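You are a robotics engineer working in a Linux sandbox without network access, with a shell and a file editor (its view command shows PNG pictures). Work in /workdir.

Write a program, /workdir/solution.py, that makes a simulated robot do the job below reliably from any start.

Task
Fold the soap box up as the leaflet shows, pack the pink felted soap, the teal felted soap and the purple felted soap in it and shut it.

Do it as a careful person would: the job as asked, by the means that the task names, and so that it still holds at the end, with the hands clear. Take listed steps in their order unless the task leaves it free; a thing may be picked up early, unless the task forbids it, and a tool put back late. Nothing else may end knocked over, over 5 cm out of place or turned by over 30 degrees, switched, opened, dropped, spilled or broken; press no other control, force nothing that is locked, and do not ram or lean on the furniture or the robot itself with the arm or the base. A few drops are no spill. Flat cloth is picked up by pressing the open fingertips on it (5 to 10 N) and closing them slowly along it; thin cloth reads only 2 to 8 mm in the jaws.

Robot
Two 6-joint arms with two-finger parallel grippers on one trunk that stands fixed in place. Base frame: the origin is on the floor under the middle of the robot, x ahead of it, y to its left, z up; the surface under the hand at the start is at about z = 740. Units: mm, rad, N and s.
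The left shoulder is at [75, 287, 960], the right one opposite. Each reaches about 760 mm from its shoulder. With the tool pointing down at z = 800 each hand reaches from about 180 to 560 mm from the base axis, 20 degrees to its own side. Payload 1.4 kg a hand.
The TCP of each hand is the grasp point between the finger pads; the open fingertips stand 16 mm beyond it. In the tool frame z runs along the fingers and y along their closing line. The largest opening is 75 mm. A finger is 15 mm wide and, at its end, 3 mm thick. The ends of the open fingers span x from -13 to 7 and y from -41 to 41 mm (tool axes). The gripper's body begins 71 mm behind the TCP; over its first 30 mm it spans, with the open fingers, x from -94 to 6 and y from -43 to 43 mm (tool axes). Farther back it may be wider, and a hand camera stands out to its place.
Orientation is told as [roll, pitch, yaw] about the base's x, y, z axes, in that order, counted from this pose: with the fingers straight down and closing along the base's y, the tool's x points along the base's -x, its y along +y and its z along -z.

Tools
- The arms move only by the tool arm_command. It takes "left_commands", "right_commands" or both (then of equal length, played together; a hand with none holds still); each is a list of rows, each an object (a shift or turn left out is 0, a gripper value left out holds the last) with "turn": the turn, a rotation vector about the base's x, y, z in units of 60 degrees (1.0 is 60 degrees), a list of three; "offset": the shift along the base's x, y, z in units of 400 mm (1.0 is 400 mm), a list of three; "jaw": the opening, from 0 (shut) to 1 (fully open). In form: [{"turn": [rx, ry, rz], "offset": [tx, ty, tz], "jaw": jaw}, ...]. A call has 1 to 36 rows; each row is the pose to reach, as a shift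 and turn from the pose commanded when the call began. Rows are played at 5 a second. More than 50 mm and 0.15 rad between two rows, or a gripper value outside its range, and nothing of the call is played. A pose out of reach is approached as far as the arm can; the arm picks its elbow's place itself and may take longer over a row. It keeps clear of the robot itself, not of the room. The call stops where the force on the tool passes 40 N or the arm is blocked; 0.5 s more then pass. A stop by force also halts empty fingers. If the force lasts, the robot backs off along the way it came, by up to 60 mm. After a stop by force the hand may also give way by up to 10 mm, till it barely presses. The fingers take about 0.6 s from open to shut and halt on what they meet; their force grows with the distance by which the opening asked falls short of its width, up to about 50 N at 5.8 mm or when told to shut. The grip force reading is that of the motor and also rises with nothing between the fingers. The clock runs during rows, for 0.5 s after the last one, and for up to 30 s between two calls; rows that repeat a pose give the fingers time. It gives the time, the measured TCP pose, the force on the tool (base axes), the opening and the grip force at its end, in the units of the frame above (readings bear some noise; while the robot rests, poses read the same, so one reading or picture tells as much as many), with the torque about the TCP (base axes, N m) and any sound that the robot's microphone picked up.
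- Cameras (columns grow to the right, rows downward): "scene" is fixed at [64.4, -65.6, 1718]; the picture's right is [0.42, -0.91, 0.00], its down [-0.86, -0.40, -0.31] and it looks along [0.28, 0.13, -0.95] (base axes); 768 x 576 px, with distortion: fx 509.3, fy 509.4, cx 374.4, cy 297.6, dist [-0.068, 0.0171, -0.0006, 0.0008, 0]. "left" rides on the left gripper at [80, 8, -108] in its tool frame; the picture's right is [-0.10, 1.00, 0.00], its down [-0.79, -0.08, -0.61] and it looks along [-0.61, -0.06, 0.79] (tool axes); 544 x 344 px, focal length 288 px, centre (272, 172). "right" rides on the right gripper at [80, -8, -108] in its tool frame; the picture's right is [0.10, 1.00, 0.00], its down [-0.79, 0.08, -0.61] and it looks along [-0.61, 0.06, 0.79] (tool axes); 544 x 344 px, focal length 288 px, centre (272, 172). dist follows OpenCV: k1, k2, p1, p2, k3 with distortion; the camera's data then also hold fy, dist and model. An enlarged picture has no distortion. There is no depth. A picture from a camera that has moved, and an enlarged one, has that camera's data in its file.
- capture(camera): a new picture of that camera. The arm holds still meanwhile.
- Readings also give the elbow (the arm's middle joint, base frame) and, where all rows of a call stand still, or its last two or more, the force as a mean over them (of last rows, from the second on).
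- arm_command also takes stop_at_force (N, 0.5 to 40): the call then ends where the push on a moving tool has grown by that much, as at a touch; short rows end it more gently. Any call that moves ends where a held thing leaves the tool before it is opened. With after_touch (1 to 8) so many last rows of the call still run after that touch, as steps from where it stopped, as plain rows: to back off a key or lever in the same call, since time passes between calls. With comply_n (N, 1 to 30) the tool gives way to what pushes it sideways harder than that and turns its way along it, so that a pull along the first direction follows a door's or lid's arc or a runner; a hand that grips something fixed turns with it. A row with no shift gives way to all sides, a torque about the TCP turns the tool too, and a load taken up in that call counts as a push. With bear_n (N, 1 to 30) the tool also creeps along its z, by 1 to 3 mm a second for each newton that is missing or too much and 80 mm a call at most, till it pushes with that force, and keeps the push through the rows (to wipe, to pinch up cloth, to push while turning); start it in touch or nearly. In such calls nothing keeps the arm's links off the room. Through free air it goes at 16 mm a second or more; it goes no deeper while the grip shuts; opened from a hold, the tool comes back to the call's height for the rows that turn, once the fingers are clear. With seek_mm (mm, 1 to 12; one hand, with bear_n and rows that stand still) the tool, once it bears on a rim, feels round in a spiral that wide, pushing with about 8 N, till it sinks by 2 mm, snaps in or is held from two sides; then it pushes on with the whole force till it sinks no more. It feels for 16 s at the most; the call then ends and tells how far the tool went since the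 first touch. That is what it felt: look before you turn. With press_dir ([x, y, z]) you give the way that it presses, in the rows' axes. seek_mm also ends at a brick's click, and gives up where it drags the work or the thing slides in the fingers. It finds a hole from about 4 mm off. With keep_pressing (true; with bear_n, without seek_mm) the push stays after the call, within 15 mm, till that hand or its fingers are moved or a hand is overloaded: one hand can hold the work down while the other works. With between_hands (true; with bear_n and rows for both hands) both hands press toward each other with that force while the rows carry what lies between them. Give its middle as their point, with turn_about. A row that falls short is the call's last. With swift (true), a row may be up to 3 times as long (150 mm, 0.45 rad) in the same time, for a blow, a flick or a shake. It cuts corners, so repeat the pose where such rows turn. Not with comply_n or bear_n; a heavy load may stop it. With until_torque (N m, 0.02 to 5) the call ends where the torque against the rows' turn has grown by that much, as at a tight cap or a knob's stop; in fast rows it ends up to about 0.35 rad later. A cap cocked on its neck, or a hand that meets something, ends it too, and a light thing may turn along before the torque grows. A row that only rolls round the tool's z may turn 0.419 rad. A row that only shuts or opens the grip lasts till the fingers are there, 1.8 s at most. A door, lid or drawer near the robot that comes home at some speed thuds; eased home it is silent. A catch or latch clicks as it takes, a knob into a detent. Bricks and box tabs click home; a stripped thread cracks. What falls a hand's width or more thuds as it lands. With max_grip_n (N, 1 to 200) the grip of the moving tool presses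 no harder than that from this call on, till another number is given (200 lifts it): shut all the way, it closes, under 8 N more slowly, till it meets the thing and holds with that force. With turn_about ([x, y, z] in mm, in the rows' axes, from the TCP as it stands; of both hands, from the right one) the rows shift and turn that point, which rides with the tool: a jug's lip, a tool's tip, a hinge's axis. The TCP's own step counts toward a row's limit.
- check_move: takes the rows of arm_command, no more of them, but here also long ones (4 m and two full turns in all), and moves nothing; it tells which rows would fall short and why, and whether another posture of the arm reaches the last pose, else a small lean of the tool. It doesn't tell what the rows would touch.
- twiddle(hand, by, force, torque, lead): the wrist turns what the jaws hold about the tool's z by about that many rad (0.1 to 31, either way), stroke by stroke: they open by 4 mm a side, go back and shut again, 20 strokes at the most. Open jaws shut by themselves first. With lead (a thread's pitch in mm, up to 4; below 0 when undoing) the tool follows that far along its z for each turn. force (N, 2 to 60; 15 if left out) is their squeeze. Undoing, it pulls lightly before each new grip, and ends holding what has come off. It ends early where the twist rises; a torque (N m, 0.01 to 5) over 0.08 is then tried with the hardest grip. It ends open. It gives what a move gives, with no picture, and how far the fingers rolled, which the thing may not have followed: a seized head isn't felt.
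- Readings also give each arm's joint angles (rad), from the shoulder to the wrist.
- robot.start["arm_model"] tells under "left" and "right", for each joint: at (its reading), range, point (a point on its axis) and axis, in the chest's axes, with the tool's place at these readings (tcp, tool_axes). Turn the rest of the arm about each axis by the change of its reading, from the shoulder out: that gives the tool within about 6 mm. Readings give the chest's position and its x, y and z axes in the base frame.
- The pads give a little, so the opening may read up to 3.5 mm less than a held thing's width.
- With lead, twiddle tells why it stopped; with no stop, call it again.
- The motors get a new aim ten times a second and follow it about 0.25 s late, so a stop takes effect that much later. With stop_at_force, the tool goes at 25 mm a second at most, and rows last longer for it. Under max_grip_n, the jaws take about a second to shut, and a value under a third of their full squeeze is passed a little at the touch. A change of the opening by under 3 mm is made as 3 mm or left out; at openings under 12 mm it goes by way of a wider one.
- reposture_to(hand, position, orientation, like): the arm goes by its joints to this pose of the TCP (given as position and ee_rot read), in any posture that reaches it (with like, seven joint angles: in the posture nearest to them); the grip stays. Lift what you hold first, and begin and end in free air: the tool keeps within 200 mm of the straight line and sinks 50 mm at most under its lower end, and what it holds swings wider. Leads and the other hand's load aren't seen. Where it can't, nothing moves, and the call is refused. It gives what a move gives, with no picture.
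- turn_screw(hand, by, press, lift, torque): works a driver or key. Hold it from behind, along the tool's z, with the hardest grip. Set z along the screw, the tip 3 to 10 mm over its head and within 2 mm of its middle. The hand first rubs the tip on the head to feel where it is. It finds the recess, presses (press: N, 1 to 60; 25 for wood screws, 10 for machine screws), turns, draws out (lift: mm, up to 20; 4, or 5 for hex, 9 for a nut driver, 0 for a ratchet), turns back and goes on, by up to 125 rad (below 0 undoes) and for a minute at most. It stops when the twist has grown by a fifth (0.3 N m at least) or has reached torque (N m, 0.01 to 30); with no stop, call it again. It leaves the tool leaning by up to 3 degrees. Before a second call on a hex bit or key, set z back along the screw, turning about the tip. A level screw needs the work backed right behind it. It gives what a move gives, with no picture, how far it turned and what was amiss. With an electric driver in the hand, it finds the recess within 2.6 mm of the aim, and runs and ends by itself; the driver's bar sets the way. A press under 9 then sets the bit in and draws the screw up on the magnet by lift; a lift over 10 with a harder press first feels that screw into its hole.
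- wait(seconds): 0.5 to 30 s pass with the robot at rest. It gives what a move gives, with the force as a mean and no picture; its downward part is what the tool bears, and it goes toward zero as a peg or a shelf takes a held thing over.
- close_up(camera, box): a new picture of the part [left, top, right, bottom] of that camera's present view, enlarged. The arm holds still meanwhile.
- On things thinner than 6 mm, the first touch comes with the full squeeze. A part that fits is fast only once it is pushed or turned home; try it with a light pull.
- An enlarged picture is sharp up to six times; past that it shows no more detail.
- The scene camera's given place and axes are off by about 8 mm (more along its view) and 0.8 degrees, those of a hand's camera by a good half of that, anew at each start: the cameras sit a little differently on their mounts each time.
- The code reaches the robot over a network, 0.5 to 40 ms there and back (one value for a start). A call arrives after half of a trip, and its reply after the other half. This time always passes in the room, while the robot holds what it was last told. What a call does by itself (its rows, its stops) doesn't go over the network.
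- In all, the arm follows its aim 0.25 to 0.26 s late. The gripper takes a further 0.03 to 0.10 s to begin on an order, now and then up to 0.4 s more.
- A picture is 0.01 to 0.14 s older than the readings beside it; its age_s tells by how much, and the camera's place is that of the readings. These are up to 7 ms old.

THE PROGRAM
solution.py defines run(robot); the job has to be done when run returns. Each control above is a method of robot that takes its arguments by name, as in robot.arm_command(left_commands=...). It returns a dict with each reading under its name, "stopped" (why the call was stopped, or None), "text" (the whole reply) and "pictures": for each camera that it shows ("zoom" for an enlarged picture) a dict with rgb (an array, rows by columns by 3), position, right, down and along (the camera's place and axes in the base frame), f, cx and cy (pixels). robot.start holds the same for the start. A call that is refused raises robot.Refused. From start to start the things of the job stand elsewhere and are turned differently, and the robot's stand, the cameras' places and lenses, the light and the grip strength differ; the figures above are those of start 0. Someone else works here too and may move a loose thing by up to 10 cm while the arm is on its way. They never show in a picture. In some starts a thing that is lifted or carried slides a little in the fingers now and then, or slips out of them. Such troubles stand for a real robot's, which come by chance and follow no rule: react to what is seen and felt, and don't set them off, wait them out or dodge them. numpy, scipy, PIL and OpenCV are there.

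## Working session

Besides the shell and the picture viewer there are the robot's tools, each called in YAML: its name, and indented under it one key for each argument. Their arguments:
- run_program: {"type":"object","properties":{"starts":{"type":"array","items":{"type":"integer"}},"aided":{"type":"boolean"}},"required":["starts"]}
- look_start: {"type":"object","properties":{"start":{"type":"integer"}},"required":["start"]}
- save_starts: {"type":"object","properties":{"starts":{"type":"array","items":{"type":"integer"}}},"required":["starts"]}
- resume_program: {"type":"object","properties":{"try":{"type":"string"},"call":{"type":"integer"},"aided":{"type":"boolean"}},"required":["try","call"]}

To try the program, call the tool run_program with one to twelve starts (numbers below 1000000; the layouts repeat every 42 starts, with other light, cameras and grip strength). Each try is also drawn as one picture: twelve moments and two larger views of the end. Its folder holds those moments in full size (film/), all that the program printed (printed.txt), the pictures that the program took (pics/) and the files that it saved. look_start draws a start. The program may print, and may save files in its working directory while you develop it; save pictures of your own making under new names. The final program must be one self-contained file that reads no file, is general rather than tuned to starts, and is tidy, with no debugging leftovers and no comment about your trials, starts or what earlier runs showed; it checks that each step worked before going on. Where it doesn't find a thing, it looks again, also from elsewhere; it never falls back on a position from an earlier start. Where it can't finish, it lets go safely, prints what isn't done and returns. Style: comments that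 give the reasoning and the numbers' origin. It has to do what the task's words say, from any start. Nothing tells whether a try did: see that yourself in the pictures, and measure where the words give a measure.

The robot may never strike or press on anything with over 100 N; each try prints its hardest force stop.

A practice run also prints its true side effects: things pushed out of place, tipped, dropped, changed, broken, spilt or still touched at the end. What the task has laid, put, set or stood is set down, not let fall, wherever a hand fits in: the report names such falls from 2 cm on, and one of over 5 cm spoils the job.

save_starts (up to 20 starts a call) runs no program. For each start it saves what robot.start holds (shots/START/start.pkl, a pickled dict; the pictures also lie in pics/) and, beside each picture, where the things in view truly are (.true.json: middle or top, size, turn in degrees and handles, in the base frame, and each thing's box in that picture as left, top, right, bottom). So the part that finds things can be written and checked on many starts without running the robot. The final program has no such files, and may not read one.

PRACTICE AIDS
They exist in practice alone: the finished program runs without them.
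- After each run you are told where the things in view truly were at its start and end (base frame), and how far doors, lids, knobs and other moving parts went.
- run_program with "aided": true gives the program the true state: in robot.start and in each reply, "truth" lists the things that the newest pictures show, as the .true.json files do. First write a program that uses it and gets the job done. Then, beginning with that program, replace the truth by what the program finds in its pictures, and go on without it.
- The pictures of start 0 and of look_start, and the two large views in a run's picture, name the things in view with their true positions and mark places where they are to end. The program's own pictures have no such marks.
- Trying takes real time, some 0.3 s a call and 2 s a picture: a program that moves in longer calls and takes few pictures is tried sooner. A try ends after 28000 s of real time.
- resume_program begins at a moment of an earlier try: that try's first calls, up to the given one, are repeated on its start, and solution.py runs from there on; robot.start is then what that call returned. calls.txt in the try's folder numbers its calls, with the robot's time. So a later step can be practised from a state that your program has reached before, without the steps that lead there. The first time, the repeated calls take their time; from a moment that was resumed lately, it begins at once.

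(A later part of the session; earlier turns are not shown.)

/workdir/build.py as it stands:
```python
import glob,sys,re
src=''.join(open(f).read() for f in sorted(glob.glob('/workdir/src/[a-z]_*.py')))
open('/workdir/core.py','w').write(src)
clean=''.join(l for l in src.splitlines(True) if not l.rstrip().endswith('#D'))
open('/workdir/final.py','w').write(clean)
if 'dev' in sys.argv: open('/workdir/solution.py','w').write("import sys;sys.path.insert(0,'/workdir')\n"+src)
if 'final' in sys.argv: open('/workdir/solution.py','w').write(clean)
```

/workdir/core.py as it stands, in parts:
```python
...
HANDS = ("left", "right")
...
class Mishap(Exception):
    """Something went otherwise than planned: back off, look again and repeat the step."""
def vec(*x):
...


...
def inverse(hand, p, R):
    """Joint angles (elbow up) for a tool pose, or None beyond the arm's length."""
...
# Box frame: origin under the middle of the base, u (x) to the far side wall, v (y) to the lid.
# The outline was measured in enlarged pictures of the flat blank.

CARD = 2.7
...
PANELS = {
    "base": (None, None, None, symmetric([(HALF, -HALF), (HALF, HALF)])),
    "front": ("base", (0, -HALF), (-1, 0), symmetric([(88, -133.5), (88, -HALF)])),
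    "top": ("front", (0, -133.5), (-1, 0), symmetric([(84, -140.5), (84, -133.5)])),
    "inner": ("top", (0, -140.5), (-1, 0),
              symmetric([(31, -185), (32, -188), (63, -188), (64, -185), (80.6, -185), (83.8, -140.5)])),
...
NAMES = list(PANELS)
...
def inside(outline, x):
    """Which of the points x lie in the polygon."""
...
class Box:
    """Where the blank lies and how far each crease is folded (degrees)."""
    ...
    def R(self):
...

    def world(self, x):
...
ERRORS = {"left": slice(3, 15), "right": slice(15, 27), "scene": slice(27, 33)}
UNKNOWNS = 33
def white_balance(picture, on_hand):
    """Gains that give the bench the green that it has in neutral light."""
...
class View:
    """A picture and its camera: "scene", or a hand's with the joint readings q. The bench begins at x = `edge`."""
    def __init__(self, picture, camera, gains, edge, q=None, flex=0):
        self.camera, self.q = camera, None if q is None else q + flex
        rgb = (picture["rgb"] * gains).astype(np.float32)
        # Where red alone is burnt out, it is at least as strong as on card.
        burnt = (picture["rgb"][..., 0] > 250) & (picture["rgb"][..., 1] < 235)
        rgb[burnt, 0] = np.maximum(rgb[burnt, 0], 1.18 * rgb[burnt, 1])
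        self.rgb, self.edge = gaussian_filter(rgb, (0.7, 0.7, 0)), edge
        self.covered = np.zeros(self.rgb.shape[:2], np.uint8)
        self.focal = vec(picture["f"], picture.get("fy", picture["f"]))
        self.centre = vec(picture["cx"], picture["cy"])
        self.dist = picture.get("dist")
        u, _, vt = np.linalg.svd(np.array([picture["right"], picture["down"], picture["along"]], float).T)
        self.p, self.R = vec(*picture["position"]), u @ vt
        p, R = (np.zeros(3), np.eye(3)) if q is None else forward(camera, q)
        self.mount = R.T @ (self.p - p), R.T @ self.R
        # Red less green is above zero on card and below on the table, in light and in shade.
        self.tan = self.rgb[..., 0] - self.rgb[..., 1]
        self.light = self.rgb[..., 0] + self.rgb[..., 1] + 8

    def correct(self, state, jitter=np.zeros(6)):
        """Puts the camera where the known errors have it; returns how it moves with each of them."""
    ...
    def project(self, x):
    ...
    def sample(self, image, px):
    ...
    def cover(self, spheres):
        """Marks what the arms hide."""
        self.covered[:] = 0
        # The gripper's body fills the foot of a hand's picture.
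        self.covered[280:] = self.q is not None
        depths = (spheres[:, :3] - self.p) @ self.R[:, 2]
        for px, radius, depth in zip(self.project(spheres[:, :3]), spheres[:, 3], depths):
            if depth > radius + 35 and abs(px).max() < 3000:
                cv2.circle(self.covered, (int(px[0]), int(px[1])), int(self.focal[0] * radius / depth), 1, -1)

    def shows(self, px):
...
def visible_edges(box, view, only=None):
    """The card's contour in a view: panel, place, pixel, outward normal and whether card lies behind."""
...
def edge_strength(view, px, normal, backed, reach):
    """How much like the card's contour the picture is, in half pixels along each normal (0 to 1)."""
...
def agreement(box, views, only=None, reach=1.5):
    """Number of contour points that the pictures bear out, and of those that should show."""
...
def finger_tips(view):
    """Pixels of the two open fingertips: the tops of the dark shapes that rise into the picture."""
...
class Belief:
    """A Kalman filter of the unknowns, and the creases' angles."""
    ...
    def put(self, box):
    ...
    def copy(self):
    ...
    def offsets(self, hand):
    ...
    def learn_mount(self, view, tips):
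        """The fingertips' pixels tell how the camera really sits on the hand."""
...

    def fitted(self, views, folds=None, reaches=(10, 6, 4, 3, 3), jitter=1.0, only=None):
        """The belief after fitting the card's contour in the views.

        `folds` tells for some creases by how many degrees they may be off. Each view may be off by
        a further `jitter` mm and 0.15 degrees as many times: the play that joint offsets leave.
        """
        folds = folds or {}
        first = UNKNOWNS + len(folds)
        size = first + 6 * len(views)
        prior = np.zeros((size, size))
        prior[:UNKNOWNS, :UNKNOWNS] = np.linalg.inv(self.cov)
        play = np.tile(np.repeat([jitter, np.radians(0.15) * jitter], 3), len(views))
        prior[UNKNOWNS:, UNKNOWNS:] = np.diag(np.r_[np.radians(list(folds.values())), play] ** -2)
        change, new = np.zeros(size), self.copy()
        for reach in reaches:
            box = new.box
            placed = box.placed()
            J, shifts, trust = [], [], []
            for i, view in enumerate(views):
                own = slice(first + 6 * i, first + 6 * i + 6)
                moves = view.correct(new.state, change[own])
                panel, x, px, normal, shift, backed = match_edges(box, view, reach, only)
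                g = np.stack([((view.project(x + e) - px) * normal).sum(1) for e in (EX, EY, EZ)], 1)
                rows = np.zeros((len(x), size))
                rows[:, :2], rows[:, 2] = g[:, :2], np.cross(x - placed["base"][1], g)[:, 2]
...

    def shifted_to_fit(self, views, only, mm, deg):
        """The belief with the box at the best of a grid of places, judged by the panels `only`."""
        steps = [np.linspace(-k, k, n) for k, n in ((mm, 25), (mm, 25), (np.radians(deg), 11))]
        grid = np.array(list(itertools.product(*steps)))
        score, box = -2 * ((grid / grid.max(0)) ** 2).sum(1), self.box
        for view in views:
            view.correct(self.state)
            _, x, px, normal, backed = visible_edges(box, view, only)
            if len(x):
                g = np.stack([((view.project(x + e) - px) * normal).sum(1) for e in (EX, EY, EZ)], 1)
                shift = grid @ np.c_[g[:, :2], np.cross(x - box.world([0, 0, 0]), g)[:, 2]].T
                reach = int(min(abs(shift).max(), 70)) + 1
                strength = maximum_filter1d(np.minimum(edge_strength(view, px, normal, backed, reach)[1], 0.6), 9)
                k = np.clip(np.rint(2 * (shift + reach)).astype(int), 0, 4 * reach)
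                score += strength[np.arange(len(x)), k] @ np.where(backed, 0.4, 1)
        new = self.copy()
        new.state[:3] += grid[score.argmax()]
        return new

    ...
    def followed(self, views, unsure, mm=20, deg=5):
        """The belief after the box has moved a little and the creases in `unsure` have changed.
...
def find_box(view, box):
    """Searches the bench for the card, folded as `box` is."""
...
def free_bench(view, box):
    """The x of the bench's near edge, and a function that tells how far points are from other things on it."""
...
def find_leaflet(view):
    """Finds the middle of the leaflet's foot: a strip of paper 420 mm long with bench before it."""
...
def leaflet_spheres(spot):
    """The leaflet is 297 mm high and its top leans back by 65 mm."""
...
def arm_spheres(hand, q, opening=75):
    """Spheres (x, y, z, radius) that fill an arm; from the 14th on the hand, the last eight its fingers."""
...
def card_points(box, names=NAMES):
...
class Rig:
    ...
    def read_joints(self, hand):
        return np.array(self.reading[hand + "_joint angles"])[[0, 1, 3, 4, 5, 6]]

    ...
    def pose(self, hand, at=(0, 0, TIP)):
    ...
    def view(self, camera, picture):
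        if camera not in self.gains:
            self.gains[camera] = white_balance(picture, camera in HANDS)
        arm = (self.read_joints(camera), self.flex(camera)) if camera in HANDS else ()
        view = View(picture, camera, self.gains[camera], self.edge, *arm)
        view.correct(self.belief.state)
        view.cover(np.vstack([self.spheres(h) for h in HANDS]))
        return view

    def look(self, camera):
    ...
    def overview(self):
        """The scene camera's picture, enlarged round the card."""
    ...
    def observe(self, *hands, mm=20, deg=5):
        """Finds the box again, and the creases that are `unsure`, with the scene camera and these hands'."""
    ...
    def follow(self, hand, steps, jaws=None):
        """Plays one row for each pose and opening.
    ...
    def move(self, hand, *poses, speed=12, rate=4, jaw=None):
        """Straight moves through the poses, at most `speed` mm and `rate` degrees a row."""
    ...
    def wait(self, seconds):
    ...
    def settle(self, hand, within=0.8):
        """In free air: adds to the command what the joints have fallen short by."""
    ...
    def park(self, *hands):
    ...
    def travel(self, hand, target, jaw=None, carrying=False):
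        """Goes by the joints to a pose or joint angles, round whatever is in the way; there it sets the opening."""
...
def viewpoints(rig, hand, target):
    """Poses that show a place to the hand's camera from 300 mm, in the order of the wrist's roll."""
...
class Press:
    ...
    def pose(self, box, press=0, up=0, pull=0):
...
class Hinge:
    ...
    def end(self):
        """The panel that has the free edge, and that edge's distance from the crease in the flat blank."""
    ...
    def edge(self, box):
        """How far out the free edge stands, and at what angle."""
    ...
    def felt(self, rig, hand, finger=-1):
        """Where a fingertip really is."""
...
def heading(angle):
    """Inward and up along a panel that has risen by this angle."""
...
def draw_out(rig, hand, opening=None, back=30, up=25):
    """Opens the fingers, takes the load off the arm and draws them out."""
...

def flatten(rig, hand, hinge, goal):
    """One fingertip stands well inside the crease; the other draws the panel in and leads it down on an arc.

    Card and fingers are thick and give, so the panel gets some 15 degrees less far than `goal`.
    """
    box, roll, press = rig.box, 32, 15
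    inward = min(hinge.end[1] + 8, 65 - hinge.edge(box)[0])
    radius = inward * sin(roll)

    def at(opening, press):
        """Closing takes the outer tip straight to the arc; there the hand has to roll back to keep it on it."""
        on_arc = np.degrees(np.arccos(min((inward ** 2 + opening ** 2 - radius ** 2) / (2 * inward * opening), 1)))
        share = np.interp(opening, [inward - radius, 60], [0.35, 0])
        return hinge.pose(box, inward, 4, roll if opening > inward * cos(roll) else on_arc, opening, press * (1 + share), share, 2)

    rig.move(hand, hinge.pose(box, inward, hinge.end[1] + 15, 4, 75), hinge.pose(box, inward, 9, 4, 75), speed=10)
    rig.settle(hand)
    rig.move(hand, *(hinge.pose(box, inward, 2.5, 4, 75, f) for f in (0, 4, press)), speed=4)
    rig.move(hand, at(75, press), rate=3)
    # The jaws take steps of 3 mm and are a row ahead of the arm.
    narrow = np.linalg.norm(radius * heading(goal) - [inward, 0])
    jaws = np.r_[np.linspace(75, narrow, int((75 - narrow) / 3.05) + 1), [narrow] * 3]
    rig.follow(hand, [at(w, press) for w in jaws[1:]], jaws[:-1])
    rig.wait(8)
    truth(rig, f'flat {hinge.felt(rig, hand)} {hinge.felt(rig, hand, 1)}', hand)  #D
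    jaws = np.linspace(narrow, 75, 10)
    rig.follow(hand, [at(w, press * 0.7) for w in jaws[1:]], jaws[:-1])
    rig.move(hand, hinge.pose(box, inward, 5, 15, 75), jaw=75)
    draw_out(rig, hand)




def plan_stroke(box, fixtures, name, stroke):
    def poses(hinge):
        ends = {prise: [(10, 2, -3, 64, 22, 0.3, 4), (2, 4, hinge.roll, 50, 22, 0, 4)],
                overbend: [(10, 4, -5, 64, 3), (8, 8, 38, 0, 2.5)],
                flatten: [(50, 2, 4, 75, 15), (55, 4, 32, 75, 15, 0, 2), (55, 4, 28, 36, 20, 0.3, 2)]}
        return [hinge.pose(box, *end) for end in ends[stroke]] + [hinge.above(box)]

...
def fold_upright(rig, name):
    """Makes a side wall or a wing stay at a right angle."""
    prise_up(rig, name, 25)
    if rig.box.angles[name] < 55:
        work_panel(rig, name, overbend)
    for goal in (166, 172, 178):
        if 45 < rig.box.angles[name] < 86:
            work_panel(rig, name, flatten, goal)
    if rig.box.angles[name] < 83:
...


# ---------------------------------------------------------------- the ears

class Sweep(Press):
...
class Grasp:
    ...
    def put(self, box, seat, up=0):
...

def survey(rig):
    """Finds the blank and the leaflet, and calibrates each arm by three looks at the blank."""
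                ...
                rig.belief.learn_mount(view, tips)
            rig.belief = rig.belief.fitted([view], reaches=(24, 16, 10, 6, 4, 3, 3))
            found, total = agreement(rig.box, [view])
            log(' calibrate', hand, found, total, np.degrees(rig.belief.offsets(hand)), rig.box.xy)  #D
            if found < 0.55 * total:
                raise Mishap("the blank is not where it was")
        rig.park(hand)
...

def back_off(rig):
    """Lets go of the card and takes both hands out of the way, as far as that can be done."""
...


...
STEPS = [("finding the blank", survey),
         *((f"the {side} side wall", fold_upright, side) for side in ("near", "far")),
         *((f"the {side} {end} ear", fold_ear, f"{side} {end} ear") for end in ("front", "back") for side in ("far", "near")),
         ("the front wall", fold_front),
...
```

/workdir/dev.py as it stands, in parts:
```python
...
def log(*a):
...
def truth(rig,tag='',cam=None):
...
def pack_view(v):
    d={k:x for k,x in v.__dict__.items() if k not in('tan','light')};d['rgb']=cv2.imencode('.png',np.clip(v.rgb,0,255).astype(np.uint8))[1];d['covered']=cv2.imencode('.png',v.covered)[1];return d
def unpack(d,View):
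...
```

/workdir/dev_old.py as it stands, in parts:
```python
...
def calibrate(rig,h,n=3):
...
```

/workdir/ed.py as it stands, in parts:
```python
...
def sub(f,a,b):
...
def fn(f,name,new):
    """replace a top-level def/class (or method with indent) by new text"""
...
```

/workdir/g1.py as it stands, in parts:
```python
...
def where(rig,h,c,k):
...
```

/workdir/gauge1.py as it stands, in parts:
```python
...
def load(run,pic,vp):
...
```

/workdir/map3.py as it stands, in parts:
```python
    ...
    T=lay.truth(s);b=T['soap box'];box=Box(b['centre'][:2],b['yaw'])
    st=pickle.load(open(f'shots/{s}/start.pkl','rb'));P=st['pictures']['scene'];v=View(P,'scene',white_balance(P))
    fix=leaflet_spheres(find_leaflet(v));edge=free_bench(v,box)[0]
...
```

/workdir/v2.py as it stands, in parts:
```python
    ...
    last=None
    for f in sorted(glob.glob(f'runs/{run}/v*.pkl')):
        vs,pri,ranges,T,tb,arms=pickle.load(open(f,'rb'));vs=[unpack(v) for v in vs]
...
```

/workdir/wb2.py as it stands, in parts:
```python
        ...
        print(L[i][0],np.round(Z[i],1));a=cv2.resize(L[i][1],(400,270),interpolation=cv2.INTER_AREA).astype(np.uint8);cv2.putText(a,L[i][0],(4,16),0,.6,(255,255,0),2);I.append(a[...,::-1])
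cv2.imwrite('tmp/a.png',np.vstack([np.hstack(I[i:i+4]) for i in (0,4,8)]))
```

```bash
cd /workdir && cat > tmp/e.py <<'E'
from ed import *
fn('f','flatten','''def flatten(rig, hand, hinge, goal):
    """One fingertip stands well inside the crease; the other, rolled up above it, draws the panel in and down.

    The inner tip slips by some millimetres, so the panel gets 5 to 10 degrees less far than `goal`.
    """
    box, roll, press = rig.box, 32, 24
    inward = min(hinge.end[1] + 8, 65 - hinge.edge(box)[0])
    face = heading(goal - 90)
    narrow = (1.5 - face @ [inward, 2.65]) / (face @ heading(roll))

    def at(opening, share=1):
        return hinge.pose(box, inward, 4, roll, opening, press * share, 0, np.interp(opening, [40, 75], [4, 1]) * share)

    rig.move(hand, hinge.pose(box, inward, hinge.end[1] + 15, 4, 75), hinge.pose(box, inward, 9, 4, 75), speed=10)
    rig.settle(hand)
    rig.move(hand, *(hinge.pose(box, inward, 2.5, 4, 75, f) for f in (0, 4, press)), speed=4)
    rig.move(hand, at(75), rate=3)
    # The jaws take steps of 3 mm and are a row ahead of the arm.
    jaws = np.r_[np.linspace(75, narrow, int((75 - narrow) / 3.05) + 1), [narrow] * 3]
    rig.follow(hand, [at(w) for w in jaws[1:]], jaws[:-1])
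    rig.wait(10)
    truth(rig, f'flat {hinge.felt(rig, hand)} {hinge.felt(rig, hand, 1)}', hand)  #D
    jaws = np.linspace(narrow, 75, 10)
    rig.follow(hand, [at(w, 0.6) for w in jaws[1:]], jaws[:-1])
    rig.move(hand, hinge.pose(box, inward, 5, 15, 75), jaw=75)
    draw_out(rig, hand)
''')
sub('f',"(166, 172, 178)","(160, 165, 170)")
sub('f',"[(50, 2, 4, 75, 15), (55, 4, 32, 75, 15, 0, 2), (55, 4, 28, 36, 20, 0.3, 2)]","[(50, 2, 4, 75, 24), (55, 4, 32, 75, 24, 0, 1), (55, 4, 32, 24, 24, 0, 4)]")
sub('b','''reaches=(10, 6, 4, 3, 3), jitter=1.0, only=None):''','''reaches=(10, 6, 4, 3, 3), jitter=1.0, only=None, guess=0):''')
sub('b','''        change, new = np.zeros(size), self.copy()
''','''        change, new = np.zeros(size), self.copy()
        change[:UNKNOWNS] = guess
        new.state += guess
''')
sub('b','''    def shifted_to_fit(self''','''    def calibrated(self, view):
        """The belief after a hand's look at the flat blank, and the share of the contour that bears it out.

        At first such a picture may be 40 px off, so the fit starts from the best of many draws of the arm's errors.
        """
        grid = vec(*itertools.product(range(-170, 171, 9), range(-225, 371, 9), [CARD]))
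        card = np.any([inside(PANELS[name][3], grid) for name in NAMES], 0)
        x, part = self.box.world(grid), ERRORS[view.camera]
        cardness = np.clip(view.tan / view.light / 0.03, -1, 1)

        def overlap(guess):
            view.correct(self.state + guess)
            px = view.project(x)
            seen = view.shows(px) & (x[:, 0] > view.edge)
            return (view.sample(cardness, px[seen]) * np.where(card[seen], 1, -1)).sum() / (seen.sum() + 20)

        guesses = np.zeros((500, UNKNOWNS))
        guesses[1:, part] = np.random.default_rng(0).multivariate_normal(np.zeros(12), 2 * self.cov[part, part], 499)
        fits = []
        for guess in sorted(guesses, key=overlap)[-4:]:
            new = self.fitted([view], reaches=(14, 10, 6, 4, 3, 3), guess=guess)
            found, total = agreement(new.box, [view])
            fits.append((found / (total + 10), new))
        return max(fits, key=lambda fit: fit[0])[::-1]

    def shifted_to_fit(self''')
sub('h','''            rig.belief = rig.belief.fitted([view], reaches=(24, 16, 10, 6, 4, 3, 3))
            found, total = agreement(rig.box, [view])
            log(' calibrate', hand, found, total, np.degrees(rig.belief.offsets(hand)), rig.box.xy)  #D
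            if found < 0.55 * total:
''','''            rig.belief, match = rig.belief.calibrated(view)
            log(' calibrate', hand, match * 100, np.degrees(rig.belief.offsets(hand)), rig.box.xy)  #D
            if match < 0.6:
''')
E
PYTHONPATH=. python3 tmp/e.py; python3 build.py dev
cat > gauge2.py <<'E'
import sys,json,pickle,glob,time
from core import *
import dev
from PIL import Image
I=[]
for run in sys.argv[1:]:
    s=run.split('start')[1]
    vf=sorted(glob.glob(f'runs/{run}/v*.pkl'))[-1 if len(sys.argv)<0 else 0]
    vs,bd,uns,T,tb=pickle.load(open(vf,'rb'))
    B=Belief();B.__dict__.update(bd);vs=[dev.unpack(x,View) for x in vs]
    B=B.followed(vs,{},30,6);print(run,B.box.xy,tb['centre'],vs[0].edge)
    st=pickle.load(open(f'shots/{s}/start.pkl','rb'))
    for h in HANDS:
        q0=np.array(st[h+'_joint angles'])[[0,1,3,4,5,6]]
        v0=View(st['pictures'][h],h,np.ones(3),0,q0);g=None
        files=sorted(glob.glob(f'runs/{run}/pics/*_{h}.json'))[1:]
        seen_=[]
        for f in files:
            P=json.load(open(f));P['rgb']=np.array(Image.open(f[:-4]+'png').convert('RGB'))
            if any(np.linalg.norm(np.subtract(P['position'],x))<8 for x in seen_): continue
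            seen_.append(P['position'])
            if len(seen_)>3: break
            Rc=np.array([P['right'],P['down'],P['along']]).T;R=Rc@v0.mount[1].T;p=np.array(P['position'])-R@v0.mount[0]
            q=inverse(h,p,R);first=g is None;g=white_balance(P,True) if first else g;v=View(P,h,g,vs[0].edge,q);v.correct(B.state);v.cover(arm_spheres(h,q+B.offsets(h)))
            if first: B.learn_mount(v,finger_tips(v))
            t=time.time();B,m=B.calibrated(v)
            print(' ',f[-14:-5],'%.2f'%m,np.degrees(B.offsets(h)),B.box.xy,'%.1fs'%(time.time()-t))
            if m<.8:
                v.correct(B.state);_,_,px,normal,backed=visible_edges(B.box,v)
                k_=edge_strength(v,px,normal,backed,1.5)[1].max(1);im=np.clip(v.rgb,0,255).astype(np.uint8).copy()
                for p,k in zip(px,k_): cv2.circle(im,tuple(int(round(x)) for x in p),1,(255,0,0) if k<.05 else (255,255,0) if k<.4 else (0,0,255),-1)
                cv2.putText(im,s+f[-14:-5],(5,335),0,.5,(255,255,0));I.append(im[...,::-1])
if I:
    I=I[:6]
    while len(I)%2: I.append(I[0]*0)
    cv2.imwrite('tmp/a.png',np.vstack([np.hstack(I[i:i+2]) for i in range(0,len(I),2)]))
E
python3 gauge2.py 079_start0 079_start7 079_start14
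```

```text
079_start0 [294.9 120.9] [305.0, 120.0, 741.0] 168.0
  /009_left 0.16 [ 0.2 -0.7 -1.5 -0.9  0.3 -0.8] [294.2 123.1] 0.3s
  /022_left 0.08 [ 0.2 -0.4 -1.6 -0.8  0.3 -0.7] [292.9 123.7] 0.3s
  /024_left 0.11 [ 0.3 -0.3 -2.6  0.8  0.5  1.1] [297.1 128.9] 0.3s
  029_right 0.91 [-0.1  1.   0.3  1.2  0.  -1.8] [295.5 127. ] 0.3s
  031_right 0.82 [ 0.   1.2 -0.2  1.9  0.3 -1.7] [295.2 124.8] 0.3s
  034_right 0.85 [ 0.   0.6  0.5  1.9  0.2 -1.6] [293.4 122.1] 0.3s
079_start7 [490.2 118.9] [487.0, 129.0, 741.0] 340.0
  /010_left 0.90 [ 0.4 -0.1 -0.5 -0.4  1.6  1.2] [491.5 125.7] 0.3s
  /012_left 0.92 [ 0.4 -0.  -0.3 -0.9  1.7  1. ] [492.6 129.1] 0.3s
  /015_left 0.90 [ 0.3 -0.  -0.2 -1.   1.6  1. ] [492.4 129.2] 0.3s
  020_right 0.66 [ 0.5 -0.6 -1.4 -1.2 -0.8 -0.3] [491.9 127.3] 0.3s
  042_right 0.77 [ 0.7 -0.6 -1.1 -1.7 -0.7 -0.5] [493.  128.2] 0.3s
079_start14 [498.3  96.2] [487.0, 94.0, 741.0] 252.0
  /010_left 0.88 [-0.4  0.5 -0.   0.6  0.2 -1. ] [490.   91.8] 0.3s
  /012_left 0.89 [-0.5  0.7 -0.5  1.8 -0.8 -1.2] [482.9  91.9] 0.3s
  /015_left 0.88 [-0.8  0.8 -0.6  1.9 -0.8 -1.6] [483.6  93.7] 0.3s
  021_right 0.67 [2.7 0.5 1.  1.6 3.1 3.7] [488.3  93.7] 0.3s
  023_right 0.29 [3.5 0.5 1.  2.5 6.8 4.3] [484.9  88.3] 0.3s
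  045_right 0.48 [ 3.5  1.2 -0.7  3.9  6.8  4.4] [484.   86.4] 0.3s
```

View /workdir/tmp/a.png

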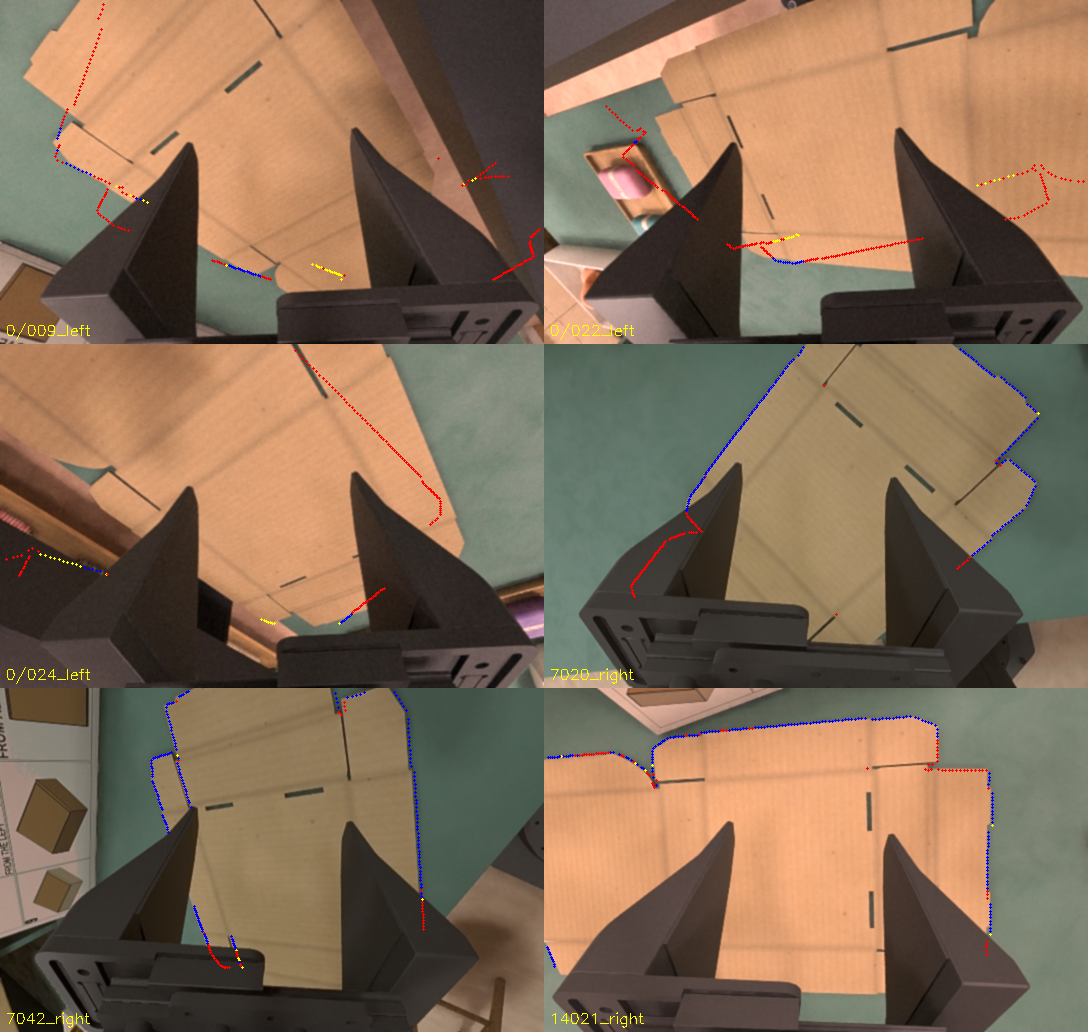

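```bash
cd /workdir && cat > tips.py <<'E'
import sys,json,pickle,glob
from core import *
from PIL import Image
I=[]
for d in sorted(glob.glob('runs/07[459]_start*')):
    for h in HANDS:
        fs=sorted(glob.glob(f'{d}/pics/*_{h}.json'))[1:]
        if not fs: continue
        f=fs[0];P=json.load(open(f));P['rgb']=np.array(Image.open(f[:-4]+'png').convert('RGB'))
        v=View(P,h,white_balance(P,True),0,np.array([0,0,1.5,1.5,1.5,0]));t=finger_tips(v)
        im=np.clip(v.rgb,0,255).astype(np.uint8).copy()
        if t is not None:
            for p in t: cv2.circle(im,tuple(int(round(x)) for x in p),2,(255,0,0),-1)
        im=im[85:200,140:410].copy();cv2.putText(im,d[5:]+h[0],(5,110),0,.4,(255,255,0));I.append(im[...,::-1])
        print(d[5:],h[0],None if t is None else t.round(0).ravel(),end='; ')
while len(I)%4: I.append(I[0]*0)
cv2.imwrite('tmp/a.png',np.vstack([np.hstack(I[i:i+4]) for i in range(0,len(I),4)]))
E
python3 tips.py
```

```text
074_start11 l [196. 152. 347. 138.]; 074_start11 r [194. 139. 331. 145.]; 074_start25 l [193. 151. 349. 138.]; 075_start0 l [167. 136. 363. 137.]; 075_start11 l [196. 152. 347. 138.]; 075_start11 r [194. 139. 337. 146.]; 075_start18 l [204. 146. 357. 135.]; 075_start18 r [179. 137. 344. 150.]; 075_start25 l [193. 151. 349. 138.]; 075_start25 r [194. 141. 344. 154.]; 075_start3 l [194. 142. 352. 129.]; 075_start3 r [197. 131. 353. 144.]; 075_start7 l [196. 149. 350. 137.]; 075_start7 r [192. 118. 350. 133.]; 079_start0 l [151. 213. 363. 137.]; 079_start0 r [205. 133. 355. 146.]; 079_start11 l [196. 152. 347. 138.]; 079_start11 r [194. 139. 334. 145.]; 079_start14 l [189. 144. 349. 129.]; 079_start14 r [165. 171. 327. 203.]; 079_start18 l [204. 146. 358. 135.]; 079_start18 r [179. 137. 344. 150.]; 079_start7 l [196. 149. 350.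 137.]; 079_start7 r [192. 118. 350. 133.]; 
```

View /workdir/tmp/a.png

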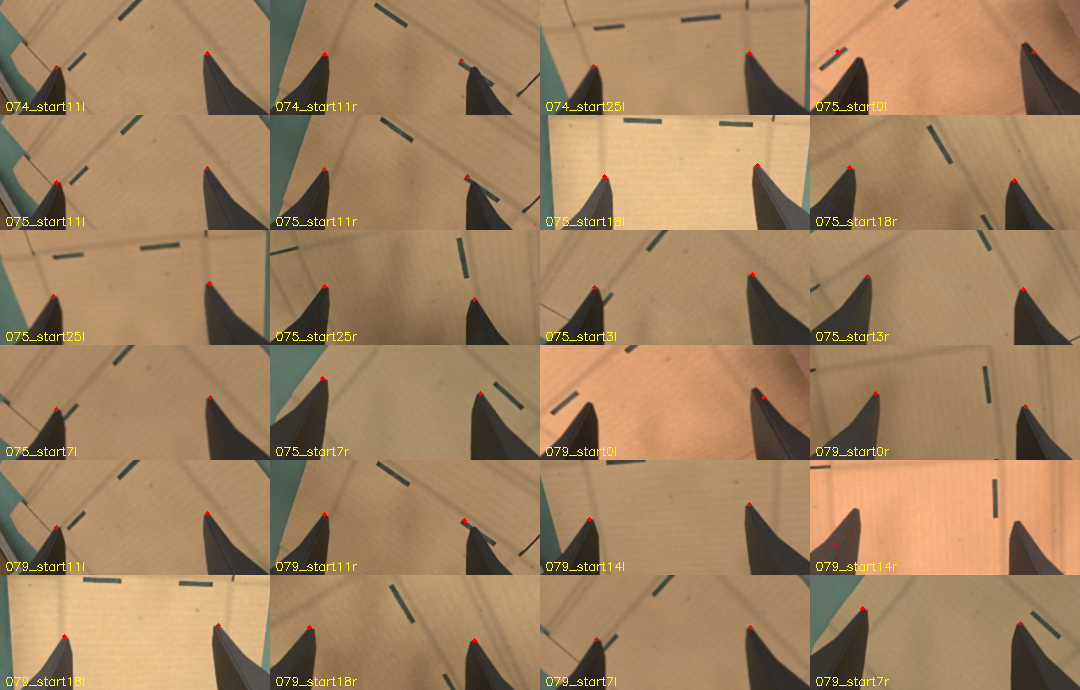

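```bash
cd /workdir && cat > tmp/t.py <<'E'
import sys,json,pickle,glob
from core import *
from PIL import Image
np.set_printoptions(precision=2,suppress=True)
for d in sorted(glob.glob('runs/079_start*'))+['runs/075_start3']:
    for h in HANDS:
        for f in sorted(glob.glob(f'{d}/pics/*_{h}.json'))[1:3]:
            a=np.array(Image.open(f[:-4]+'png').convert('RGB')).astype(np.float32);rgb=gaussian_filter(a,(1.5,1.5,0))+1
            ch=lambda c:np.log(c[[0,2]]/c[1])
            card=np.median(rgb[130:200,230:320].reshape(-1,3),0);grey=rgb[305:340,150:400].mean((0,1))
            red=np.log(rgb[...,0]/rgb[...,1]);g=red<ch(card)[0]-0.3;g[280:]=0
            b=np.median(rgb[g],0);g0=red<ch(grey)[0]-.2
            print(d[9:],h[0],card.round(),ch(card),'bench',b.round(),ch(card)-ch(b),'%.2f %.2f'%(g.mean(),g0.mean()),'grey',ch(card)-ch(grey))
E
PYTHONPATH=. python3 tmp/t.py
```

```text
Traceback (most recent call last):
  File "/workdir/tmp/t.py", line 2, in <module>
    from core import *
  File "/workdir/core.py", line 13, in <module>
    import cv2
ModuleNotFoundError: No module named 'cv2'
```

```bash
cd /workdir && cp tmp/t.py t.py && python3 t.py
```

```text
start0 l [177. 155. 116.] [ 0.13 -0.29] bench [109. 144. 133.] [ 0.41 -0.2 ] 0.10 0.01 grey [ 0.24 -0.21]
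start0 l [188. 165. 124.] [ 0.13 -0.29] bench [116. 153. 141.] [ 0.41 -0.2 ] 0.10 0.01 grey [ 0.24 -0.21]
start0 r [190. 155. 110.] [ 0.2  -0.34] bench [107. 132. 115.] [ 0.41 -0.2 ] 0.21 0.21 grey [ 0.14 -0.28]
start0 r [179. 146. 102.] [ 0.21 -0.36] bench [121. 148. 130.] [ 0.41 -0.23] 0.13 0.16 grey [ 0.1  -0.24]
start11 l [184. 149. 111.] [ 0.21 -0.29] bench [ 92. 114. 102.] [ 0.42 -0.19] 0.27 0.27 grey [ 0.16 -0.23]
start11 l [188. 153. 114.] [ 0.21 -0.29] bench [102. 123. 111.] [ 0.4 -0.2] 0.25 0.27 grey [ 0.14 -0.2 ]
start11 r [146. 121.  89.] [ 0.19 -0.31] bench [ 81. 103.  94.] [ 0.43 -0.22] 0.27 0.30 grey [ 0.16 -0.24]
start11 r [152. 126.  92.] [ 0.19 -0.31] bench [ 90. 113. 103.] [ 0.42 -0.22] 0.29 0.31 grey [ 0.1  -0.21]
start14 l [208. 171. 121.] [ 0.19 -0.35] bench [107. 134. 114.] [ 0.42 -0.19] 0.21 0.22 grey [ 0.09 -0.15]
start14 l [217. 179. 126.] [ 0.19 -0.35] bench [115. 140. 120.] [ 0.39 -0.19] 0.20 0.23 grey [ 0.06 -0.14]
start14 r [207. 175. 125.] [ 0.17 -0.33] bench [104. 132. 114.] [ 0.4  -0.19] 0.24 0.00 grey [ 0.26 -0.21]
start14 r [192. 162. 115.] [ 0.17 -0.34] bench [ 89. 114.  98.] [ 0.41 -0.19] 0.18 0.20 grey [ 0.09 -0.12]
start18 l [219. 183. 137.] [ 0.18 -0.29] bench [ 86. 108.  97.] [ 0.4  -0.19] 0.15 0.15 grey [ 0.11 -0.21]
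start18 l [212. 178. 132.] [ 0.18 -0.3 ] bench [107. 134. 122.] [ 0.39 -0.2 ] 0.21 0.23 grey [ 0.09 -0.2 ]
start18 r [177. 142. 100.] [ 0.22 -0.35] bench [107. 130. 115.] [ 0.42 -0.22] 0.27 0.31 grey [ 0.13 -0.19]
start18 r [188. 154. 107.] [ 0.2  -0.36] bench [109. 134. 119.] [ 0.41 -0.23] 0.22 0.24 grey [ 0.08 -0.17]
start7 l [197. 159. 114.] [ 0.21 -0.34] bench [106. 129. 112.] [ 0.42 -0.19] 0.17 0.13 grey [ 0.2  -0.23]
start7 l [208. 168. 120.] [ 0.21 -0.33] bench [111. 133. 115.] [ 0.4  -0.19] 0.18 0.20 grey [ 0.17 -0.2 ]
start7 r [256. 164.  93.] [ 0.44 -0.57] bench [nan nan nan] [nan nan] 0.00 0.35 grey [-0.06 -0.23]
start7 r [256. 142.  79.] [ 0.59 -0.58] bench [139. 111.  76.] [ 0.37 -0.19] 0.33 0.34 grey [ 0.07 -0.23]
start3 l [206. 169. 120.] [ 0.2  -0.34] bench [110. 135. 116.] [ 0.41 -0.19] 0.21 0.22 grey [ 0.15 -0.21]
start3 l [187. 153. 109.] [ 0.2  -0.34] bench [ 90. 111.  94.] [ 0.41 -0.18] 0.21 0.23 grey [ 0.16 -0.2 ]
start3 r [233. 192. 138.] [ 0.19 -0.33] bench [124. 150. 130.] [ 0.39 -0.19] 0.29 0.27 grey [ 0.17 -0.21]
start3 r [187. 152. 107.] [ 0.2  -0.35] bench [100. 123. 105.] [ 0.41 -0.19] 0.17 0.18 grey [ 0.17 -0.2 ]
numpy/_core/fromnumeric.py:3860: RuntimeWarning: Mean of empty slice.
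  return _methods._mean(a, axis=axis, dtype=dtype,
numpy/_core/_methods.py:136: RuntimeWarning: invalid value encountered in divide
  ret = um.true_divide(
```

```bash
cd /workdir && cat > e.py <<'E'
from ed import *
fn('b','white_balance','''def white_balance(views):
    """Gains that give the bench the green that it has in neutral light: under any cast, it is the least red."""
    rgb = np.vstack([gaussian_filter(view.raw[:280] if view.q is not None else view.raw, (1.5, 1.5, 0)).reshape(-1, 3)
                     for view in views]) + 1
    rgb = rgb[rgb[:, 1] > 0.4 * np.percentile(rgb[:, 1], 85)]
    red = np.log(rgb[:, 0] / rgb[:, 1])
    return vec(92, 113, 100) / np.median(rgb[red < np.percentile(red, 8) + 0.1], 0)
''')
s=open('src/b_see.py').read()
a=s.index('        rgb = (picture["rgb"] * gains)');b=s.index('        self.focal = ')
s=s[:a]+'''        self.raw, self.edge, self.arms = np.asarray(picture["rgb"], np.float32), edge, None
        self.covered = np.zeros(self.raw.shape[:2], np.uint8)
'''+s[b:]
s=s.replace('''        # Red less green is above zero on card''','''        self.balance(gains)

    def balance(self, gains):
        rgb = (self.raw * gains).astype(np.float32)
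        # Where red alone is burnt out, it is at least as strong as on card.
        burnt = (self.raw[..., 0] > 250) & (self.raw[..., 1] < 235)
        rgb[burnt, 0] = np.maximum(rgb[burnt, 0], 1.18 * rgb[burnt, 1])
        self.rgb = gaussian_filter(rgb, (0.7, 0.7, 0))
        # Red less green is above zero on card''')
s=s.replace('''        self.covered[:] = 0
''','''        self.covered[:], self.arms = 0, spheres
''')
open('src/b_see.py','w').write(s)
fn('b','finger_tips','''def finger_tips(views):
    """Pixels of the two open fingertips: the tops of the shapes that rise into the picture and are dark in all views."""
    light = np.max([view.rgb[..., 1] / np.percentile(view.rgb[100:200, 220:330, 1], 70) for view in views], 0)
    tips = []
    for left, right in ((150, 255), (290, 395)):
        dark = cv2.morphologyEx((light[95:215, left:right] < 0.62).astype(np.uint8), cv2.MORPH_OPEN, np.ones((3, 3)))
        count, labels = cv2.connectedComponents(dark)
        if not dark[-1].any():
            return None
        rows, columns = np.nonzero(labels == np.bincount(labels[-1], dark[-1], count).argmax())
        column = columns[rows <= rows.min() + 2].mean() + left
        # The end is where the brightness is half way from the finger's to the background's.
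        down = np.arange(rows.min() - 4, rows.min() + 4.01, 0.1) + 95
        profile = map_coordinates(light, [down, down * 0 + column], order=1)
        tips.append([column, down[np.argmax(profile < (profile[0] + profile[-1]) / 2)]])
    return np.array(tips) if 140 < np.linalg.norm(np.subtract(*tips)) < 178 else None
''')
sub('d','''        if camera not in self.gains:
            self.gains[camera] = white_balance(picture, camera in HANDS)
''','')
sub('d','View(picture, camera, self.gains[camera], self.edge, *arm)','View(picture, camera, self.gains.get(camera, 1), self.edge, *arm)')
s=open('src/h_run.py').read()
a=s.index('def survey(rig):');b=s.index('def back_off')
s=s[:a]+'''def calibrate(rig, hand):
    """Three looks at the blank, each with another roll of the wrist, tell the errors of an arm and its camera."""
    poses, views = viewpoints(rig, hand, rig.box.world([0, 0, 0])), []
    for share in (0.03, 0.5, 0.97):
        rig.travel(hand, poses[int(share * len(poses))], jaw=75)
        views.append(rig.look(hand))
    rig.gains[hand], tips = white_balance(views), finger_tips(views)
    if tips is not None:
        rig.belief.learn_mount(views[0], tips)
    for view in views:
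        view.balance(rig.gains[hand])
        view.correct(rig.belief.state)
        view.cover(view.arms)
    for view in views:
        rig.belief, match = rig.belief.calibrated(view)
        log(' calibrate', hand, match * 100, np.degrees(rig.belief.offsets(hand)), rig.box.xy, tips is None)  #D
        if match < 0.65:
            raise Mishap("the blank is not where it was")
    rig.park(hand)


def find_fixtures(rig, view, margin=0):
    leaflet, rig.edge = find_leaflet(view), free_bench(view, rig.box)[0]
    log(' edge', rig.edge, *leaflet)  #D
    if leaflet.quality > 0.6:
        rig.fixtures = leaflet_spheres(leaflet) + [0, 0, 0, margin]


def survey(rig):
    """Finds the blank and the leaflet, and calibrates the arms."""
    rig.belief = Belief()
    rig.park()
    view = rig.look("scene")
    rig.gains["scene"] = white_balance([view])
    view.balance(rig.gains["scene"])
    blank = find_box(view, rig.box)
    if blank.quality < 0.5:
        raise Mishap("the blank is not to be seen")
    rig.belief.put(Box(blank.xy, blank.yaw))
    # An arm that is not yet calibrated may be 25 mm off.
    find_fixtures(rig, view, 15)
    rig.observe(mm=30, deg=6)
    for hand in HANDS:
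        calibrate(rig, hand)
    found, total = agreement(rig.box, [rig.overview()])
    if found < 0.55 * total:
        raise Mishap("the blank has been moved")
    find_fixtures(rig, rig.look("scene"))


'''+s[b:]
open('src/h_run.py','w').write(s)
sub('dev.py',"if k not in('tan','light')}","if k not in('tan','light','raw')}")
E
python3 e.py; python3 build.py dev
cat > gauge2.py <<'E'
import sys,json,pickle,glob,time
from core import *
import dev
from PIL import Image
I=[];J=[]
for run in sys.argv[1:]:
    s=run.split('start')[1]
    vf=sorted(glob.glob(f'runs/{run}/v*.pkl'))[0]
    vs,bd,uns,T,tb=pickle.load(open(vf,'rb'))
    B=Belief();B.__dict__.update(bd);vs=[dev.unpack(x,View) for x in vs]
    B=B.followed(vs,{},30,6)
    st=pickle.load(open(f'shots/{s}/start.pkl','rb'))
    print(run,B.box.xy,tb['centre'],vs[0].edge,100*white_balance([View(st['pictures']['scene'],'scene',1,0)]),100*pickle.load(open(f'runs/{run}/s0.pkl','rb')) if 0 else '')
    for h in HANDS:
        q0=np.array(st[h+'_joint angles'])[[0,1,3,4,5,6]]
        v0=View(st['pictures'][h],h,np.ones(3),0,q0);V=[];seen_=[]
        for f in sorted(glob.glob(f'runs/{run}/pics/*_{h}.json'))[1:]:
            P=json.load(open(f));P['rgb']=np.array(Image.open(f[:-4]+'png').convert('RGB'))
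            if any(np.linalg.norm(np.subtract(P['position'],x))<8 for x in seen_): continue
            seen_.append(P['position'])
            if len(seen_)>3: break
            Rc=np.array([P['right'],P['down'],P['along']]).T;R=Rc@v0.mount[1].T;p=np.array(P['position'])-R@v0.mount[0]
            V.append(View(P,h,1,vs[0].edge,inverse(h,p,R)))
        if not V: continue
        g=white_balance(V);tips=finger_tips(V);B.learn_mount(V[0],tips)
        for v in V: v.balance(g);v.correct(B.state);v.cover(arm_spheres(h,v.q+B.offsets(h)))
        im=np.clip(V[0].rgb,0,255).astype(np.uint8).copy()
        for p in tips: cv2.circle(im,tuple(int(round(x)) for x in p),2,(255,0,0),-1)
        J.append(im[95:175,140:410,::-1]);M=[]
        for v in V:
            B,m=B.calibrated(v);M.append(m*100)
        print(' ',h[0],np.array(M),np.degrees(B.offsets(h)),B.box.xy,B.state[ERRORS[h]][6:9],np.degrees(B.state[ERRORS[h]][9:]))
while len(J)%4: J.append(J[0]*0)
cv2.imwrite('tmp/a.png',np.vstack([np.hstack(J[i:i+4]) for i in range(0,len(J),4)]))
E
python3 gauge2.py 079_start0 079_start7 079_start14 079_start11 079_start18 075_start3
```

```text
079_start0 [294.9 120.9] [305.0, 120.0, 741.0] 168.0 [119.6 112.4 110.2] 
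  l [84.8 79.8 86. ] [-0.7 -0.6  1.5  1.1  0.5  2.7] [295.3 123.5] [-4.7  0.5  6.5] [ 0.2 -0.2  0.3]
  r [91.5 81.8 83.2] [-0.1  0.7  0.6  1.8  0.2 -1.2] [294.4 121.2] [ 4.5 -4.8 -6.2] [ 0.2 -0.2 -0. ]
079_start7 [490.2 118.9] [487.0, 129.0, 741.0] 340.0 [103.1 105.4 108.5] 
  l [90.4 91.9 90.7] [ 0.3  0.1 -0.2 -1.1  1.6  1. ] [492.4 129. ] [ 4.6 -0.1 -0.7] [ 0.2 -0.5 -0.2]
  r [80.2 77.9] [ 0.8 -0.4 -1.  -2.2 -0.4 -0.4] [493.3 128.2] [-5.5  1.  -4.3] [-0.  -0.2 -0.4]
079_start14 [498.3  96.2] [487.0, 94.0, 741.0] 252.0 [94.9 93.  98. ] 
  l [90.  88.3 88.2] [-0.8  0.9 -0.6  1.9 -0.8 -1.6] [483.5  93.6] [-1.3  1.7  2.2] [ 0.  -0.4  0.3]
  r [89.5 89.  89.2] [ 0.5  0.4  0.2  1.6  2.6 -2.9] [480.7  88.6] [-1.1  2.5  3.8] [-0.4  0.   0. ]
079_start11 [549.2  94.6] [545.0, 94.0, 741.0] 340.0 [89.5 87.9 84.6] 
  l [93.3 91.6 88.7] [ 0.2 -0.3  0.3 -3.6 -0.3  1.8] [559.4  93.3] [ 6.2  1.6 -3. ] [ 0.4 -0.3  0.2]
  r [90.1 93.2 87.4] [-0.6  0.3  0.  -0.3  1.7  0.2] [554.   85.2] [ 7.3  2.1 -3.8] [ 0.1 -0.4  0.2]
079_start18 [379.6 222.5] [376.0, 223.0, 741.0] 180.0 [113.  110.8 112.4] 
  l [88.1 86.1 91.8] [-0.4  0.3 -0.2  0.8 -0.1  1.9] [374.  221.5] [ 3.4 -4.2 -2.6] [ 0.1  0.4 -0.3]
  r [89.6 92.2 87.8] [-1.8  1.1 -0.4  4.8 -0.6 -0.5] [371.9 218.4] [-1.4  4.4  5.9] [-0.3  0.2  0.1]Traceback (most recent call last):
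  File "/workdir/gauge2.py", line 11, in <module>
    B=B.followed(vs,{},30,6)
  File "/workdir/core.py", line 594, in followed
    new = self.shifted_to_fit(views, still, mm, deg)
  File "/workdir/core.py", line 565, in shifted_to_fit
    _, x, px, normal, backed = visible_edges(box, view, only)
                               ~~~~~~~~~~~~~^^^^^^^^^^^^^^^^^
  File "/workdir/core.py", line 374, in visible_edges
    hidden |= ~backed & (eye[0] + ray[:, 0] * (TABLE - eye[2]) / np.minimum(ray[:, 2], -1) < view.edge + 6)
                                                                                             ^^^^^^^^^
AttributeError: 'View' object has no attribute 'edge'
```

View /workdir/tmp/a.png

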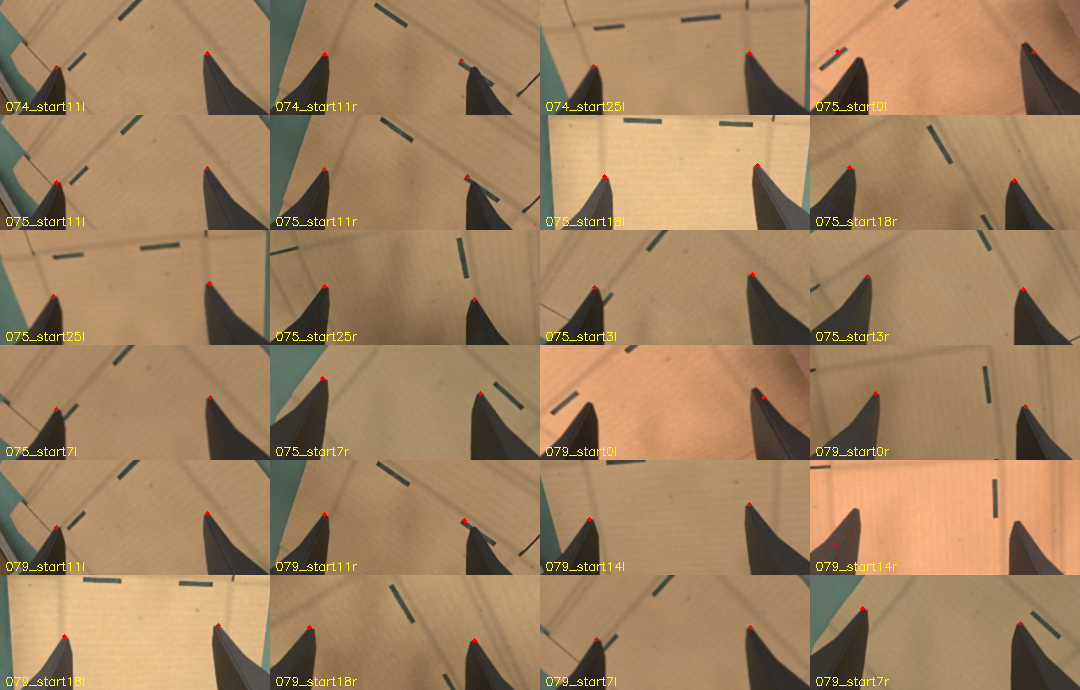

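```bash
cd /workdir && cat > e.py <<'E'
from ed import *
sub('f','''# ---------------------------------------------------------------- the ears
''','''def fold_sides(rig):
    """The side wall that the arms can reach where the blank lies comes first; it is then the handle to move it by."""
    def rank(side):
        return -rig.box.angles[side] // 20, -min(plan_stroke(rig.box, rig.fixtures, side, prise).margin, 3)

    for side in sorted(("near", "far"), key=rank):
        fold_upright(rig, side)


# ---------------------------------------------------------------- the ears
''')
sub('f',"return -rig.box.angles[side] // 20,","return rig.box.angles[side] < 8,")
sub('h','''         *((f"the {side} side wall", fold_upright, side) for side in ("near", "far")),
''','''         ("the side walls", fold_sides),
''')
E
python3 e.py; python3 build.py dev; cat > t.py <<'E'
import sys,json,pickle,glob
from core import *
G=[];bad=0
for d in sorted(glob.glob('shots/*'))[::2]:
    st=pickle.load(open(d+'/start.pkl','rb'));v=View(st['pictures']['scene'],'scene',1,0);v.balance(white_balance([v]))
    T={t['name']:t for t in json.load(open(glob.glob(d+'/pics/*scene.true.json')[0]))} if 0 else None
    T=json.load(open(glob.glob(d+'/pics/*scene*true.json')[0]));T={t['name']:t for t in (T if isinstance(T,list) else T['things'])}
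    if 'soap box' not in T: continue
    tb=T['soap box'];b=Box(tb['centre'][:2],tb['yaw'])
    x=card_points(b);px=v.project(x);hue=v.sample(v.tan/v.light,px);G.append(np.nanpercentile(hue,75))
print(np.round(100*np.sort(G),1))
E
python3 t.py; echo '{"last":6}' > cfg.json
```

```text
[ 7.7  7.8  8.1  8.2  8.4  8.5  8.6  8.6  8.7  8.9  9.   9.   9.1  9.2  9.3  9.3  9.4  9.4  9.4  9.4  9.4  9.4  9.5  9.5  9.6  9.6  9.6  9.6  9.6  9.6  9.7  9.7  9.7  9.8  9.8  9.8  9.8 10.  10.1
 10.1 10.1 10.1 10.2 10.2 10.2 10.2 10.3 10.4 10.4 10.6 10.6]
```

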